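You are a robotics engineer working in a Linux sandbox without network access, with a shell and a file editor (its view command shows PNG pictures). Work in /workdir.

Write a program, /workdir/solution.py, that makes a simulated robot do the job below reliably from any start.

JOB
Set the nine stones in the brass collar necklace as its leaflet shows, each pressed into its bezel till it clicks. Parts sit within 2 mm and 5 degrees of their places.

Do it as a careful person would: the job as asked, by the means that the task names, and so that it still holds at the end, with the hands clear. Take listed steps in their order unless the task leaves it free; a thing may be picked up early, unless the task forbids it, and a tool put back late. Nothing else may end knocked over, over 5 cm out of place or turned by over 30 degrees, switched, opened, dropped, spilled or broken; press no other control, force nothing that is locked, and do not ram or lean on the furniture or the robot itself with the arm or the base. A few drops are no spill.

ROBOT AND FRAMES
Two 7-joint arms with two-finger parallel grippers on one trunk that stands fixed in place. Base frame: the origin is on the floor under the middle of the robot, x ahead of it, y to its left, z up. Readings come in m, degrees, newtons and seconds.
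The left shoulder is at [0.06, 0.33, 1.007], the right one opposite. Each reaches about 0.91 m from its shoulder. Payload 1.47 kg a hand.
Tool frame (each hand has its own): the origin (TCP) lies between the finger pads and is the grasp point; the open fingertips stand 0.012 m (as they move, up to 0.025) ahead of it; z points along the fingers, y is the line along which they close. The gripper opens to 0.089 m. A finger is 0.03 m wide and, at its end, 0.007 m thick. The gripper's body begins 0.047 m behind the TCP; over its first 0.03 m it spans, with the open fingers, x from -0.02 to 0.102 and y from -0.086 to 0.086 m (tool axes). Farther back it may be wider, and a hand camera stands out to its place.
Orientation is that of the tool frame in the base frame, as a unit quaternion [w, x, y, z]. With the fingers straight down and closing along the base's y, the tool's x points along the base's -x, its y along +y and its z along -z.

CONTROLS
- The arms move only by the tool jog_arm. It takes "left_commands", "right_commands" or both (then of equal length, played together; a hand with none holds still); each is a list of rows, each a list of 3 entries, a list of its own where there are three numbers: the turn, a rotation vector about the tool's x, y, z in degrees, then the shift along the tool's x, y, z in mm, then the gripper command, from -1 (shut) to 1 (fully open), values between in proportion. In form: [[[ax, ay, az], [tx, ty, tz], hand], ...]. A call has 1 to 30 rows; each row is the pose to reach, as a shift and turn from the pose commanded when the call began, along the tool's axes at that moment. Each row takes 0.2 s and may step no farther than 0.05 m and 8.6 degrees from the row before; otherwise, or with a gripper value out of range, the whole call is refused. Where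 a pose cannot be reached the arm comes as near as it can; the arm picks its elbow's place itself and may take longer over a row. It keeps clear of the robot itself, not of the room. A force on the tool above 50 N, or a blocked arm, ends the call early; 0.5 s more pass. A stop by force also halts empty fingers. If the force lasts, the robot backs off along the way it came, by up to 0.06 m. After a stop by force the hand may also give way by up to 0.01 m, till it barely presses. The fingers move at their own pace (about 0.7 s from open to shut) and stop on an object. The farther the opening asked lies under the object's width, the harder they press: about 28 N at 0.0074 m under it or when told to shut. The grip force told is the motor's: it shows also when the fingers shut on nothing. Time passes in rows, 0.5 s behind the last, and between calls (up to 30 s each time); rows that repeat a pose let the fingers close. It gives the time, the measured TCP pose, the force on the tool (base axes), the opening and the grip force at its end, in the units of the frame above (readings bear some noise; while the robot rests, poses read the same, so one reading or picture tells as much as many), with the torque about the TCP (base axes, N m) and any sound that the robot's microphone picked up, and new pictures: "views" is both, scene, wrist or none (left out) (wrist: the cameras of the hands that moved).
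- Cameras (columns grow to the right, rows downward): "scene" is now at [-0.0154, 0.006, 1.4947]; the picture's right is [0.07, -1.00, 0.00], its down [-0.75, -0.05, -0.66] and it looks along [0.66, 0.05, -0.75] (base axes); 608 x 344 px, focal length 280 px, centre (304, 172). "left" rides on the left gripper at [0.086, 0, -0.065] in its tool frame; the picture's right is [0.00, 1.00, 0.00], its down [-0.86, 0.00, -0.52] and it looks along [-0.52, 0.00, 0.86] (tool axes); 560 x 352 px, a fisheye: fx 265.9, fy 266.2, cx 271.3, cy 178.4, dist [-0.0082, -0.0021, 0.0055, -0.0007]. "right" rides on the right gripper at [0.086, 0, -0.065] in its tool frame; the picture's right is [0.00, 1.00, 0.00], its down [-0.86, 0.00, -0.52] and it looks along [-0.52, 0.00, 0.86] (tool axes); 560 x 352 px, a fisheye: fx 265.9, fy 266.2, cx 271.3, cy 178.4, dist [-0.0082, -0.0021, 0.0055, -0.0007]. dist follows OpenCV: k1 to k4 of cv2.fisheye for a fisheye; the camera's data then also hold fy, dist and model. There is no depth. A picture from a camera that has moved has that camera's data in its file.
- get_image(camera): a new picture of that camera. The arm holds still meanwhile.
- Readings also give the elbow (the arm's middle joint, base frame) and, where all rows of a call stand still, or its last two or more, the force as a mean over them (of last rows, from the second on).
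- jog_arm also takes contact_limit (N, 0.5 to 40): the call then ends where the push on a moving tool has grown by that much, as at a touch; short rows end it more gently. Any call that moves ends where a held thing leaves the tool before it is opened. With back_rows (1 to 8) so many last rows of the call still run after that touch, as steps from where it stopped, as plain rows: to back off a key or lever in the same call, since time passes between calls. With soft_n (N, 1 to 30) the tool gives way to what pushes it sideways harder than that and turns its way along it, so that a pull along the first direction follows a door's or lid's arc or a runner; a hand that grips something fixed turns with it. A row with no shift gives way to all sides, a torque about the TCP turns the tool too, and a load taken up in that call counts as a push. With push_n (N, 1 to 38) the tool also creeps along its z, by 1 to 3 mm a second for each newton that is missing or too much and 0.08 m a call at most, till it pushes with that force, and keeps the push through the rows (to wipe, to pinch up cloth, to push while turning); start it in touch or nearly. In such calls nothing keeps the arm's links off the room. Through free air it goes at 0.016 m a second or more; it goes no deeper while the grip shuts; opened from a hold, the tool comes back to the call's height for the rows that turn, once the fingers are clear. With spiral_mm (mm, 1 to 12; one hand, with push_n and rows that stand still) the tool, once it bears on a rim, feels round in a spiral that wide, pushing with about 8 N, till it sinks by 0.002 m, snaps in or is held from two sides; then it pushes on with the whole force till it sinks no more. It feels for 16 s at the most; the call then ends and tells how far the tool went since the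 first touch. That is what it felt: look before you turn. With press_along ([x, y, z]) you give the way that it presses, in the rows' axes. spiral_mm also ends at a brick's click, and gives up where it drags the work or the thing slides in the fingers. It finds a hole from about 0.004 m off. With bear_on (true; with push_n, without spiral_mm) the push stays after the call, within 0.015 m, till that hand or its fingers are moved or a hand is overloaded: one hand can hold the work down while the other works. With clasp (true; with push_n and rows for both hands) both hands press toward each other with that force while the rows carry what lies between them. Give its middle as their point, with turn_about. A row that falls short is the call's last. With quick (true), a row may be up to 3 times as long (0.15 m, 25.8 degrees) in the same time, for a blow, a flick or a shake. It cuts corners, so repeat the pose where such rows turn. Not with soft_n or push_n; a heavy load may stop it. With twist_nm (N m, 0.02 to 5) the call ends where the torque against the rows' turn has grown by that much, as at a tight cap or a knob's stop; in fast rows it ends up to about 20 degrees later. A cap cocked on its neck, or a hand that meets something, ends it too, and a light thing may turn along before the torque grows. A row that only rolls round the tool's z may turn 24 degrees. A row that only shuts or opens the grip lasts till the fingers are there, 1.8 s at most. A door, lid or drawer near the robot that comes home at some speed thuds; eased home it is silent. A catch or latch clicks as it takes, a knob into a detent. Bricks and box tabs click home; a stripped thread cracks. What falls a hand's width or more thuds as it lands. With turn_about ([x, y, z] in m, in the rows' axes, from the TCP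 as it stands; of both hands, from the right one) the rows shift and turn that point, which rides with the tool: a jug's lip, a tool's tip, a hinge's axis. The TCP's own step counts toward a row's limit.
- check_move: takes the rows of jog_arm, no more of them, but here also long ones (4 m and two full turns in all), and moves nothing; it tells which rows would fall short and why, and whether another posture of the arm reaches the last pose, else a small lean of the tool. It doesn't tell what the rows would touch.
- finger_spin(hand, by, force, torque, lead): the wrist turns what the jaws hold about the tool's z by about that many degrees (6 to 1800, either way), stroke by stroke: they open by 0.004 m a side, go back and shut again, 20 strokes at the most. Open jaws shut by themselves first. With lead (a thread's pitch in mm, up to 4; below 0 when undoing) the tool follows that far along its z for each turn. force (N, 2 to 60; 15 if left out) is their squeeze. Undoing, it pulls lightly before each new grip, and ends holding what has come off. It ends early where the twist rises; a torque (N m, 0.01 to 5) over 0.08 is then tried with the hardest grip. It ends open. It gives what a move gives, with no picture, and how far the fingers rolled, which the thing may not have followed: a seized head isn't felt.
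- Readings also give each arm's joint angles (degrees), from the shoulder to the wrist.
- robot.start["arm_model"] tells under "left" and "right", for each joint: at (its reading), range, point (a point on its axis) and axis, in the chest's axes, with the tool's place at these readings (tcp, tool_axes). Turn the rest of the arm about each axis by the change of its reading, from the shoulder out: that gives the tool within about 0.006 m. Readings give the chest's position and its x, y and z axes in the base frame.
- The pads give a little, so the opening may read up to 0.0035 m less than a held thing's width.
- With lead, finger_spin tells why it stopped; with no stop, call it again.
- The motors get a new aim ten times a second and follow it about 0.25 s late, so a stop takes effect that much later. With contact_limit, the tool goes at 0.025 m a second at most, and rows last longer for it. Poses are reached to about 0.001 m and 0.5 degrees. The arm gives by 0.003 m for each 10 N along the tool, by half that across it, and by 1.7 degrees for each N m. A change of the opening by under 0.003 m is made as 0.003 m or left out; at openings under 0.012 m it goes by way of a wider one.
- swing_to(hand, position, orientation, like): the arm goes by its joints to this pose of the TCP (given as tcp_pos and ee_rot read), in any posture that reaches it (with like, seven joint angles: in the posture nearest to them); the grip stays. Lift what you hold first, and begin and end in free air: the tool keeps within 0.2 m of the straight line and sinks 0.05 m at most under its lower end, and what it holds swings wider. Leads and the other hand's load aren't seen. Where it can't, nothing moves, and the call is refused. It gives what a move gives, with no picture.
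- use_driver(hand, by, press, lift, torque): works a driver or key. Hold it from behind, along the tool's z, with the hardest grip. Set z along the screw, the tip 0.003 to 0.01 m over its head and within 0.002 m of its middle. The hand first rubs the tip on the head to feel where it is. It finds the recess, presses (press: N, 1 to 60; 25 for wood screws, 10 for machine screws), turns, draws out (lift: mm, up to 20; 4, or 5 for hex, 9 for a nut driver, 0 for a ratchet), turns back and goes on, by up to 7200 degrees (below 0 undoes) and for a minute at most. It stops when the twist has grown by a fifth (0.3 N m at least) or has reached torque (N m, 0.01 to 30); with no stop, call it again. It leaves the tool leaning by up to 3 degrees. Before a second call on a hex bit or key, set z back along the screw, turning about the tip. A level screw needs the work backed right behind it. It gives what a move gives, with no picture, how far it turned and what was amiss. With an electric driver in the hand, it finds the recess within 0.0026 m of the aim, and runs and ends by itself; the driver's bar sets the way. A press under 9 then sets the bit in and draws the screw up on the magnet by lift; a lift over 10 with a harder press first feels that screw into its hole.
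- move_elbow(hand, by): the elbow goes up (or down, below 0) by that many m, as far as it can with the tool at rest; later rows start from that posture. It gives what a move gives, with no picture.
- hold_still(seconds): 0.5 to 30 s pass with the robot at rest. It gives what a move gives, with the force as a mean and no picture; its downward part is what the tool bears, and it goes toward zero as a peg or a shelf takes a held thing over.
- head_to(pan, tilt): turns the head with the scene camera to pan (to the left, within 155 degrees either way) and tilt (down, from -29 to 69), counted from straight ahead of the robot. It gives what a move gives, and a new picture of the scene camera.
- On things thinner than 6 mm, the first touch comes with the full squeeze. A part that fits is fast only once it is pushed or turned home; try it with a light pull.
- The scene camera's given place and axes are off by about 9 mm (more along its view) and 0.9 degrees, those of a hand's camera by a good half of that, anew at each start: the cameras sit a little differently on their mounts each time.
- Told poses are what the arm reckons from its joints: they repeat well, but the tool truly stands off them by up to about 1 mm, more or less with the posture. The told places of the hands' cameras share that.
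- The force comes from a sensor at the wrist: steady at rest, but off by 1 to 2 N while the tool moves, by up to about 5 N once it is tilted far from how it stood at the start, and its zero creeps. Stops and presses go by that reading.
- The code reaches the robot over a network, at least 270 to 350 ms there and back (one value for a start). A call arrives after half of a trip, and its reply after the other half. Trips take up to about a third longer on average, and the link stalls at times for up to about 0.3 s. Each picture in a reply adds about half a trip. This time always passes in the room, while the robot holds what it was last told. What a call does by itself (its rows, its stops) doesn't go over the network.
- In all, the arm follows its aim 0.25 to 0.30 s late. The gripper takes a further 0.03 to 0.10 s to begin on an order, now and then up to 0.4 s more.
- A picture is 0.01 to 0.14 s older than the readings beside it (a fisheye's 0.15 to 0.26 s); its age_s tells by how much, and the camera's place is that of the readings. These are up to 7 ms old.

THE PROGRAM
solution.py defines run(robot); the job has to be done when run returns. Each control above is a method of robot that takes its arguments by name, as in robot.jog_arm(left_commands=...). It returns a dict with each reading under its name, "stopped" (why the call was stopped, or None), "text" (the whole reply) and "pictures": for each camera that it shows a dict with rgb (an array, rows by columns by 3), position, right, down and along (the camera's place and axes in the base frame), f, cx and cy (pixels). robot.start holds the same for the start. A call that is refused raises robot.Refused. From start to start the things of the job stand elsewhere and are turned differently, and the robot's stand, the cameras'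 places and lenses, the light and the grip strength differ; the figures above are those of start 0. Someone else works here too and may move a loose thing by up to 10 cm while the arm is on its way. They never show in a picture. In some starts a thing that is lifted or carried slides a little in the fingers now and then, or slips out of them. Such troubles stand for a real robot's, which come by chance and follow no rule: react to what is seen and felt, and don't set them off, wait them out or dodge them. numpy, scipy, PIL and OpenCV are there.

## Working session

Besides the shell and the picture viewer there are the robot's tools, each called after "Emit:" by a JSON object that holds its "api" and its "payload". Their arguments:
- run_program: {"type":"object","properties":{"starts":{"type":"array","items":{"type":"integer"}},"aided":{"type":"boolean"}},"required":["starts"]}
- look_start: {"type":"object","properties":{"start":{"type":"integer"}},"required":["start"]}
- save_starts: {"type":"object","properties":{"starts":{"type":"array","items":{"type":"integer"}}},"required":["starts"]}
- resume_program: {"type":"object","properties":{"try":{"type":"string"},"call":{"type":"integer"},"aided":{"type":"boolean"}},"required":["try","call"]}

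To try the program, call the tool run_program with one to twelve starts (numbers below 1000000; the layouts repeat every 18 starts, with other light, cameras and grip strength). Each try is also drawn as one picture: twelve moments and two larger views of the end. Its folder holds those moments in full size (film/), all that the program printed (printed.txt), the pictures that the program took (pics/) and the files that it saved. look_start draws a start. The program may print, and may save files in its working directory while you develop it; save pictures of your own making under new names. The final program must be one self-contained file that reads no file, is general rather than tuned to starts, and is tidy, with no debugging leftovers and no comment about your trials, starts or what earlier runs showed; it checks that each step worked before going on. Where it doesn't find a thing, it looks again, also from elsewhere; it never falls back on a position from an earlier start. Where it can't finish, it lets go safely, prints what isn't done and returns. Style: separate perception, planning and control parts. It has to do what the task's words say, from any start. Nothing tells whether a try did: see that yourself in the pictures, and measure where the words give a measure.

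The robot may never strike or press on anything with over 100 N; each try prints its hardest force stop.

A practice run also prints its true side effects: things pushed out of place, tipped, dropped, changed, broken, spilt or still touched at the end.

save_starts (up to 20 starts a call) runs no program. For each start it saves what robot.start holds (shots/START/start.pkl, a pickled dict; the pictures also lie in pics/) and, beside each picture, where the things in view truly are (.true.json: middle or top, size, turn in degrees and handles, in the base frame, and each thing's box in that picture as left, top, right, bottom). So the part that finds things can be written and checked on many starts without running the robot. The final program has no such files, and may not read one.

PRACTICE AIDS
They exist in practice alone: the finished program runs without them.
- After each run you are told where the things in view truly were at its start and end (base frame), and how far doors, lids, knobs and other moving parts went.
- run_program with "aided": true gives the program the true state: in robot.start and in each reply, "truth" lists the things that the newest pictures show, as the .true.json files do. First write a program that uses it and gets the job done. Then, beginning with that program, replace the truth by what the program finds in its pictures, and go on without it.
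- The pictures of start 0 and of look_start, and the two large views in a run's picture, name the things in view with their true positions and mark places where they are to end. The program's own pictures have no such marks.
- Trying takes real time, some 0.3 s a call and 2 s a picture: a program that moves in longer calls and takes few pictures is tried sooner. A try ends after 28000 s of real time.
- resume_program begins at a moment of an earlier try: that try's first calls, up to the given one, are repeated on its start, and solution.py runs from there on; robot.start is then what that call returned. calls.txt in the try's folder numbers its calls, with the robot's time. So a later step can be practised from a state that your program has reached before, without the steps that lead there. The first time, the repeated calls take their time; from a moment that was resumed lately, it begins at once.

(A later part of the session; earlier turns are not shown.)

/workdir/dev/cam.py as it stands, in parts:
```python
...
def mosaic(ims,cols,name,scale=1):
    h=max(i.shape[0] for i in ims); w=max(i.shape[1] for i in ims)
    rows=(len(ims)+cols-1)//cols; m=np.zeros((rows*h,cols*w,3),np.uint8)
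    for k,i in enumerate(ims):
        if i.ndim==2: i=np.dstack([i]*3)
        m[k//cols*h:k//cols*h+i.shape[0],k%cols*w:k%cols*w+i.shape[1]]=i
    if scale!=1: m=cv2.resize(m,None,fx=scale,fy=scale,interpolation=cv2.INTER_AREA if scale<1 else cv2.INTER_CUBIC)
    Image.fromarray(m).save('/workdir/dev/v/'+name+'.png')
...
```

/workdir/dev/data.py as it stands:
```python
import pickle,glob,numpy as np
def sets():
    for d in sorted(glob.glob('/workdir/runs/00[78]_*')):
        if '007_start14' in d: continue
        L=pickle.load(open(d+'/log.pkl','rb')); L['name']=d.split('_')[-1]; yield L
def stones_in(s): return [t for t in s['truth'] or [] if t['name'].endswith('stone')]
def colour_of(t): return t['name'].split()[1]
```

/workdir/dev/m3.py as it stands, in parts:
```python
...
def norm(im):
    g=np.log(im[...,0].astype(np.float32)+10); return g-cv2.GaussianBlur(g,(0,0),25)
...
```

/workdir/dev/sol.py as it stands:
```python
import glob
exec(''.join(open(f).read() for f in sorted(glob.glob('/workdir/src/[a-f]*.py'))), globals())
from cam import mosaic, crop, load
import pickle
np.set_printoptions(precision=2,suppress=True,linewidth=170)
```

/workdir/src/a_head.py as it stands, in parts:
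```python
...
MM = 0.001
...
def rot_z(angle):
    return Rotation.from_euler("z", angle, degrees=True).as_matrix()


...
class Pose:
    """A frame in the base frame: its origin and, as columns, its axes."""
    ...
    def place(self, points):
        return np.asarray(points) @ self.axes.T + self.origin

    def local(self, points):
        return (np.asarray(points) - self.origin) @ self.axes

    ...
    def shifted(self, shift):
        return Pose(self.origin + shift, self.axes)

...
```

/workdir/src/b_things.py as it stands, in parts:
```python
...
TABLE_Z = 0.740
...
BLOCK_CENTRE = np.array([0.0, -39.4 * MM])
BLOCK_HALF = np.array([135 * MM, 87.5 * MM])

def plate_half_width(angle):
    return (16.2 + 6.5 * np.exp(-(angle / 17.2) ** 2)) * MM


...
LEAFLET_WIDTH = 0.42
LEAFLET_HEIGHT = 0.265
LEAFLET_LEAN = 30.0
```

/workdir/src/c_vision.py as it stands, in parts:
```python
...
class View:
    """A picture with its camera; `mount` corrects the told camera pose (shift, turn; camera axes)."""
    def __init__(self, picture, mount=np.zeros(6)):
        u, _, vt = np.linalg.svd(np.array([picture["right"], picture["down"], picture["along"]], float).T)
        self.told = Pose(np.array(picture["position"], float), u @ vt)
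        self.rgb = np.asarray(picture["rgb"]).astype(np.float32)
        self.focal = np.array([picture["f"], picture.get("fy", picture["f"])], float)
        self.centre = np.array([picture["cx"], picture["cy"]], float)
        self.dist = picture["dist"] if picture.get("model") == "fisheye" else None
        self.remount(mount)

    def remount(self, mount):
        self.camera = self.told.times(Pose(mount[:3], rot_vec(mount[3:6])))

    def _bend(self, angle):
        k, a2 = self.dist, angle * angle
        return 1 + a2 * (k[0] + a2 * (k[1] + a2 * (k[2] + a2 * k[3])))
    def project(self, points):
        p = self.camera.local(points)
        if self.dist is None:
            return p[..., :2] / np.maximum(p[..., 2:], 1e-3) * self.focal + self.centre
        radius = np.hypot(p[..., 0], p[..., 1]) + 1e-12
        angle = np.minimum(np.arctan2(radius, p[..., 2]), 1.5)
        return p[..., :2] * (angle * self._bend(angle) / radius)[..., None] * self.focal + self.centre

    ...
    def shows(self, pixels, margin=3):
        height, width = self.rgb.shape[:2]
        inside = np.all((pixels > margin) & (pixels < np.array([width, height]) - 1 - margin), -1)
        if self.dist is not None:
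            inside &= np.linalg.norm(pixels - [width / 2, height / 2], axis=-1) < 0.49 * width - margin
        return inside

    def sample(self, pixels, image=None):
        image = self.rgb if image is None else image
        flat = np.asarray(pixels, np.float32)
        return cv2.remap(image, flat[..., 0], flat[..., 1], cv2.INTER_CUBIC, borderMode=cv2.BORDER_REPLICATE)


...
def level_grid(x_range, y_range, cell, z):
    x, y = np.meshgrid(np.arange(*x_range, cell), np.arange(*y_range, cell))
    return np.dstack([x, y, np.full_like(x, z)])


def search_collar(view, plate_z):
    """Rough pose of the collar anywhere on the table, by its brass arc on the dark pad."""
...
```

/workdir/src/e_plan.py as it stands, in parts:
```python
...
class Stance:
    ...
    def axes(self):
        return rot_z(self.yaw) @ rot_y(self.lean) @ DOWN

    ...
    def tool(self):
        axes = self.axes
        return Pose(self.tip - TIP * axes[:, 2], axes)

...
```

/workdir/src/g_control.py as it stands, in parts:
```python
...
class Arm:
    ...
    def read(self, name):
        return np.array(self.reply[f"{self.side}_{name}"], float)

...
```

View /workdir/dev/v/a.png

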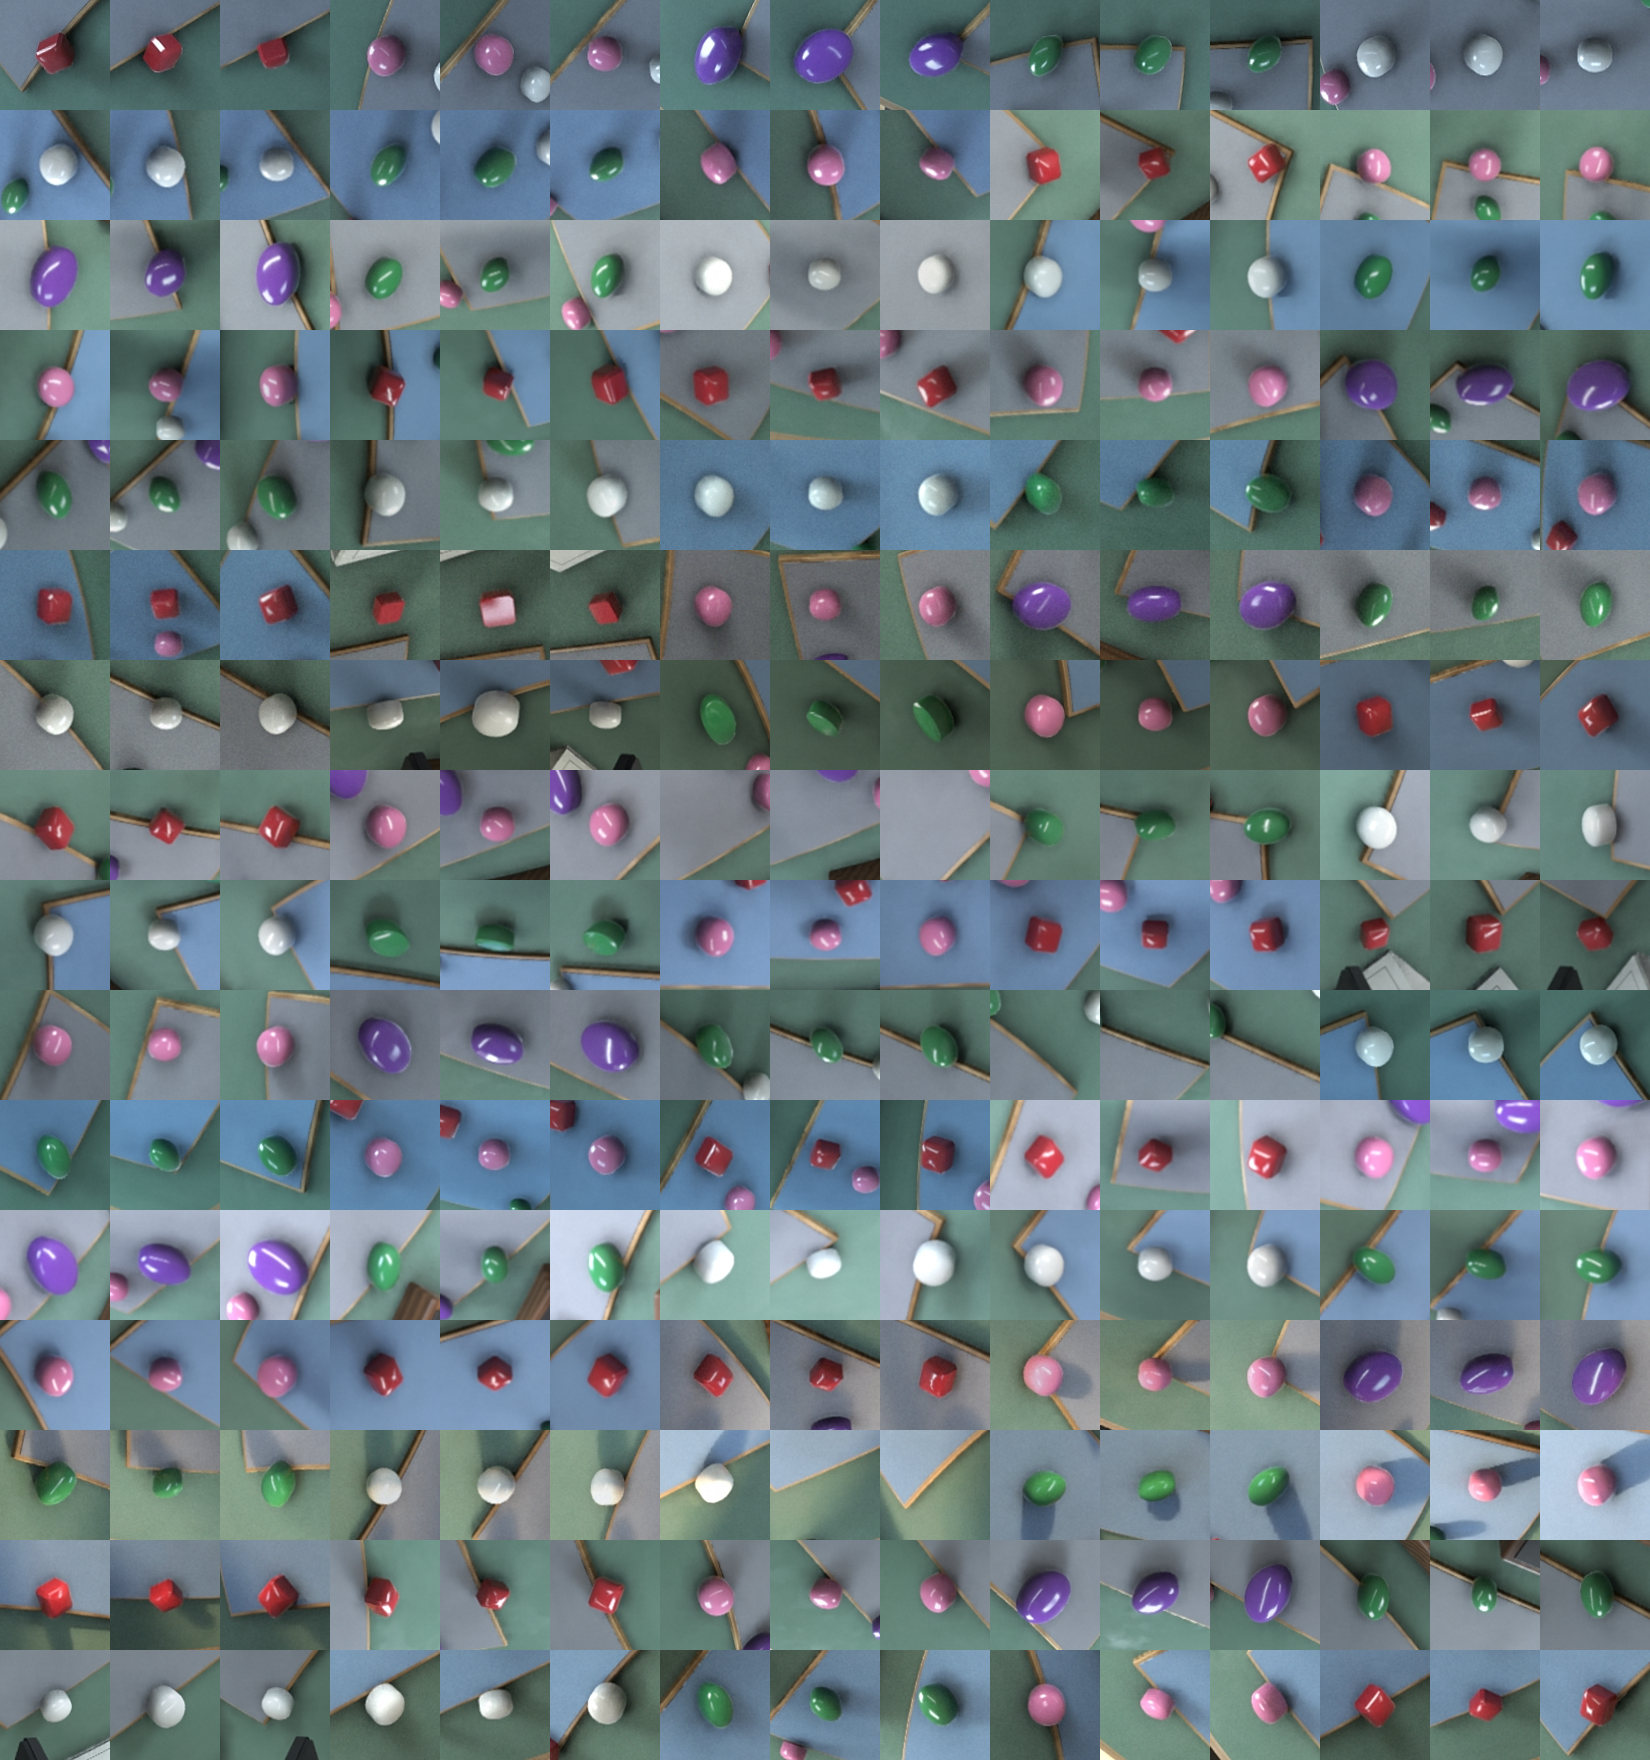

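```bash
cd /workdir/dev && cat > p1.py <<'EOF'
from sol import *
from data import *
def tones(rgb):
    r,g,b=np.moveaxis(np.log(np.maximum(rgb,0)+12),-1,0)
    return np.stack([(r+b)/2-g,r-b,(r+g+b)/3],-1)
rows={}
for L in sets():
    for s in L['shots']:
        if s['tag']=='over':
            v=View(s['pic'],L['cal'][s['side']])
            col=[t for t in s['truth'] if 'collar' in t['name']]
            g=level_grid((0.3,0.85),(-0.45,0.55),0.004,0.74); px=v.project(g); T=tones(v.sample(px))[v.shows(px)]
            mat=T[(T[:,0]<-0.13)&(T[:,1]<0.15)]; ref=np.median(mat,0)
            rows.setdefault('mat',[]).append(np.r_[ref,len(mat)/len(T)])
            for t in stones_in(s):
                p=v.project(np.array(t['centre']))
                if not v.shows(p,12) or np.linalg.norm(v.camera.origin-t['centre'])>0.42: continue
                q=v.project(np.array(t['centre'])+level_grid((-.005,.0051),(-.005,.0051),.001,0))
                rows.setdefault(colour_of(t),[]).append(np.r_[np.median(tones(v.sample(q)).reshape(-1,3),0)-ref,0])
for k,r in rows.items():
    r=np.array(r); print(k,len(r)); print(np.percentile(r,[0,3,10,50,90,97,100],axis=0).T)
EOF
python3 p1.py
```

```text
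mat 54
[[-0.19 -0.19 -0.19 -0.16 -0.14 -0.14 -0.14]
 [-0.29 -0.29 -0.26 -0.16 -0.06 -0.04 -0.04]
 [ 4.53  4.55  4.59  4.75  4.93  5.09  5.12]
 [ 0.29  0.3   0.32  0.37  0.45  0.46  0.48]]
red 60
[[ 0.51  0.53  0.55  0.61  0.67  0.74  0.82]
 [ 0.69  0.71  0.75  0.88  0.96  1.15  1.16]
 [-0.32 -0.29 -0.25 -0.12 -0.04 -0.02  0.07]
 [ 0.    0.    0.    0.    0.    0.    0.  ]]
pink 55
[[0.41 0.42 0.44 0.48 0.5  0.51 0.51]
 [0.15 0.2  0.27 0.31 0.33 0.35 0.45]
 [0.11 0.25 0.3  0.43 0.56 0.62 0.67]
 [0.   0.   0.   0.   0.   0.   0.  ]]
purple 29
[[ 0.36  0.37  0.44  0.64  0.69  0.7   0.71]
 [-0.24 -0.23 -0.22 -0.19 -0.07 -0.05 -0.05]
 [-0.11 -0.11 -0.09  0.06  0.28  0.34  0.39]
 [ 0.    0.    0.    0.    0.    0.    0.  ]]
green 55
[[-0.4  -0.38 -0.35 -0.29 -0.21 -0.13 -0.05]
 [-0.15 -0.15 -0.14 -0.09 -0.03 -0.01  0.04]
 [-0.27 -0.26 -0.21 -0.09  0.15  0.21  0.34]
 [ 0.    0.    0.    0.    0.    0.    0.  ]]
white 53
[[0.13 0.13 0.14 0.14 0.15 0.16 0.16]
 [0.03 0.04 0.1  0.12 0.14 0.18 0.21]
 [0.47 0.48 0.51 0.66 0.79 0.86 0.95]
 [0.   0.   0.   0.   0.   0.   0.  ]]
```

```bash
cd /workdir && python3 - <<'EOF'
s=open('src/c_vision.py').read()
s=s.replace('''        self.dist = picture["dist"] if picture.get("model") == "fisheye" else None
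        self.remount(mount)
''','''        self.dist = picture["dist"] if picture.get("model") == "fisheye" else None
        self.hidden = np.zeros(self.rgb.shape[:2], np.uint8)
        self.remount(mount)

    def hide(self, corners):
        """Leave out the part of the picture that a convex body covers."""
        cv2.fillConvexPoly(self.hidden, cv2.convexHull(self.project(corners).round().astype(np.int32)), 1)
''')
s=s.replace('''        return inside

    def sample''','''        column, row = np.moveaxis(np.where(inside[..., None], pixels, 0).astype(int), -1, 0)
        return inside & (self.hidden[row, column] == 0)

    def sample''')
open('src/c_vision.py','w').write(s)
EOF
cat > src/d1_table.py <<'EOF'
# ---------------------------------------------------------------------------- the mat and the leaflet

def tones(rgb):
    """How magenta (rather than green), how warm (rather than blue) and how bright a colour is."""
    red, green, blue = np.moveaxis(np.log(np.maximum(rgb, 0) + 12), -1, 0)
    return np.stack([(red + blue) / 2 - green, red - blue, (red + green + blue) / 3], -1)


def mat_coloured(tone):
    return (tone[..., 0] < -0.085) & (tone[..., 0] > -0.3) & (tone[..., 1] < 0.25)


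def disc(radius):
    return cv2.getStructuringElement(cv2.MORPH_ELLIPSE, (2 * round(radius) + 1,) * 2)


def find_mat(view):
    """The four corners of the green mat that the work lies on."""
    grid = level_grid((0.1, 1.3), (-0.9, 0.9), 5 * MM, TABLE_Z)
    pixels = view.project(grid)
    mat = mat_coloured(tones(cv2.blur(view.sample(pixels), (3, 3)))) & view.shows(pixels)
    labels, count = ndimage.label(cv2.morphologyEx(mat.astype(np.uint8), cv2.MORPH_OPEN, disc(2)))
    sizes = np.bincount(labels.ravel(), minlength=2)
    large = np.isin(labels, 1 + np.flatnonzero(sizes[1:] > 400))
    if large.sum() < 3000:
        return None
    return cv2.boxPoints(cv2.minAreaRect(grid[large][:, :2].astype(np.float32)))


def depth_in(corners, point):
    """How far a point lies inside a polygon; below 0 outside."""
    return cv2.pointPolygonTest(corners, (float(point[0]), float(point[1])), True)


def leaflet_border(gap):
    """Pairs of points, this far inside and outside the edge of the leaflet's face, in its frame."""
    half, slope = LEAFLET_WIDTH / 2, np.tan(np.radians(LEAFLET_LEAN))
    pairs = [[(0, y, s * gap) for s in (1, -1)] for y in np.linspace(-0.96, 0.96, 24) * half]
    pairs += [[(0, side * (half - s * gap), z) for s in (1, -1)]
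              for side in (1, -1) for z in np.linspace(0.01, 0.11, 8)]
    pairs = np.array(pairs, float)
    pairs[..., 0] = pairs[..., 2] * slope
    return pairs


def fit_leaflet(views, guess, spans, steps):
    """The pose near the guess at which the leaflet's white margin stands out best, and how well it does."""
    border = leaflet_border(max(steps[0], 3 * MM))
    x, y = np.meshgrid(*(np.arange(-span, span + 1e-6, step) for span, step in zip(spans[:2], steps)))
    shifts = np.c_[x.ravel(), y.ravel(), np.zeros(x.size)]
    whiteness = [np.log(view.rgb.min(-1) + 12) for view in views]
    best = (-np.inf, guess)
    for turn in np.arange(-spans[2], spans[2] + 1e-6, steps[2]):
        turned = Pose(guess.origin, rot_z(guess.yaw + turn))
        points = turned.place(border).reshape(1, -1, 3) + shifts[:, None]
        total, count = 0.0, 1e-6
        for view, image in zip(views, whiteness):
            pixels = view.project(points)
            values, shown = view.sample(pixels, image), view.shows(pixels)
            shown = shown[:, 0::2] & shown[:, 1::2]
            total += (np.clip(values[:, 0::2] - values[:, 1::2], -0.5, 0.5) * shown).sum(1)
            count += shown.sum(1)
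        score = total / np.maximum(count, len(border))
        if score.max() > best[0]:
            best = (score.max(), turned.shifted(shifts[score.argmax()]))
    return best[1], best[0]


def search_leaflet(view, collar):
    """The leaflet, which stands beyond the collar and faces the robot."""
    guess = Pose(np.append(block_middle(collar)[:2] + [0.2, 0.0], TABLE_Z), np.eye(3))
    leaflet, score = fit_leaflet([view], guess, (0.2, 0.25, 30), (6 * MM, 8 * MM, 2.0))
    return leaflet if score > 0.15 else None


def behind_leaflet(leaflet, eye, points):
    eye, points = leaflet.local(eye), leaflet.local(points)
    normal = np.array([1.0, 0.0, -np.tan(np.radians(LEAFLET_LEAN))])
    beyond = points @ normal > -6 * MM
    part = (eye @ normal) / np.minimum((eye - points) @ normal, -1e-6)
    crossing = eye + part[..., None] * (points - eye)
    return beyond & (abs(crossing[..., 1]) < LEAFLET_WIDTH / 2 + 8 * MM) & (crossing[..., 2] < LEAFLET_HEIGHT + 0.01)


EOF
cat >> src/b_things.py <<'EOF'
EOF
python3 - <<'EOF'
s=open('/workdir/src/b_things.py').read()
s=s.replace('''def plate_half_width''','''def block_middle(collar):
    return collar.place(np.append(BLOCK_CENTRE, 0))


def over_block(collar, points, margin=0.0):
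    return np.all(abs(collar.local(points)[..., :2] - BLOCK_CENTRE) < BLOCK_HALF + margin, -1)


def plate_half_width''',1)
open('/workdir/src/b_things.py','w').write(s)
EOF
cd dev && cat >> data.py <<'EOF'
def view_of(L,s,G):
    v=G['View'](s['pic'],L['cal'][s['side']]); tool=G['Pose'](*s['tool'])
    for c in G['box_corners'](G['hand_boxes'](s['opening'])[4:]): v.hide(tool.place(c))
    return v
EOF
cat > p2.py <<'EOF'
from sol import *
from data import *
import time
ims=[]
for L in sets():
    lt=[t for s in L['shots'] for t in (s['truth'] or []) if 'leaflet' in t['name']][0]
    lp=Pose(np.array(lt['centre'][:2]+[0.74]),rot_z(lt['yaw']+90)); lp=lp.shifted(lp.axes[:,0]*-0.101)
    sv=View(L['scene']); c=search_collar(sv,.772); t0=time.time(); mat=find_mat(sv); lf=search_leaflet(sv,c)
    out=[L['name'],np.sort(np.linalg.norm(np.diff(mat,axis=0),axis=1))[[0,2]],lp.local(lf.origin)[:2]/MM,round(lf.yaw-lp.yaw,1),round(time.time()-t0,1)]
    vs=[view_of(L,s,globals()) for s in L['shots'] if s['tag']=='over']
    for w in (vs[:3],vs[3:],vs):
        t0=time.time();l2,sc=fit_leaflet(w,lf,(.03,.03,4),(3*MM,3*MM,1.)); out+=['|',lp.local(l2.origin)[:2]/MM,round(l2.yaw-lp.yaw,1),round(sc,2)]
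    print(*out,round(time.time()-t0,1))
    im=L['scene']['rgb'].copy(); cv2.polylines(im,[sv.project(np.c_[mat,np.full(4,.74)]).astype(np.int32)],True,(255,0,0)); ims.append(im)
v=vs[0]; im=v.rgb.astype(np.uint8).copy(); im[v.hidden>0,0]=160; ims[-1]=im
mosaic(ims,3,'a',.8)
EOF
python3 p2.py
```

```text
start0 [0.49 0.82] [-2.02 -2.39] 1.0 1.4 | [6.81 1.07] 0.0 0.47 | [ 6.97 -1.92] 1.0 0.48 | [ 6.97 -1.92] 1.0 0.46 0.4
start11 [0.5  0.83] [ 27.58 -28.87] 3.0 1.4 | [ 4.67 -0.94] 0.0 0.4 | [ 7.63 -1.41] 0.0 0.42 | [ 4.67 -0.94] 0.0 0.4 0.4
start12 [0.49 0.82] [-6.7  17.88] 1.0 1.3 | [ 4.98 -0.32] 0.0 0.45 | [ 7.98 -0.38] 1.0 0.45 | [ 7.98 -0.38] 1.0 0.44 0.4
start14 [0.49 0.83] [ 9.34 22.45] -2.0 1.3 | [ 4.68 -1.28] 0.0 0.49 | [ 4.68 -1.28] 0.0 0.47 | [ 4.68 -1.28] 0.0 0.48 0.4
start16 [0.48 0.81] [ -4.82 -15.88] 0.0 1.4 | [ 5.39 -2.33] 0.0 0.46 | [ 5.39 -2.33] 0.0 0.44 | [ 5.39 -2.33] 0.0 0.45 0.4
start17 [0.48 0.81] [-2.25  5.42] 2.0 1.3 | [ 5.83 -1.77] 1.0 0.43 | [ 5.83 -1.77] 0.0 0.45 | [ 5.83 -1.77] 0.0 0.43 0.4
start3 [0.48 0.82] [-1.  5.] -2.0 1.4 | [5. 2.] 0.0 0.4 | [ 8. -1.] 0.0 0.44 | [ 8. -1.] 0.0 0.41 0.4
start6 [0.47 0.8 ] [-4.16  8.17] 3.0 1.4 | [ 5.   -0.68] 0.0 0.41 | [ 5.   -0.68] 0.0 0.46 | [ 5.   -0.68] 0.0 0.44 0.4
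start9 [0.5  0.83] [ 7.33 12.93] 2.0 1.4 | [ 6.98 -2.36] 0.0 0.48 | [6.46 0.59] 0.0 0.47 | [6.46 0.59] 0.0 0.47 0.4
```

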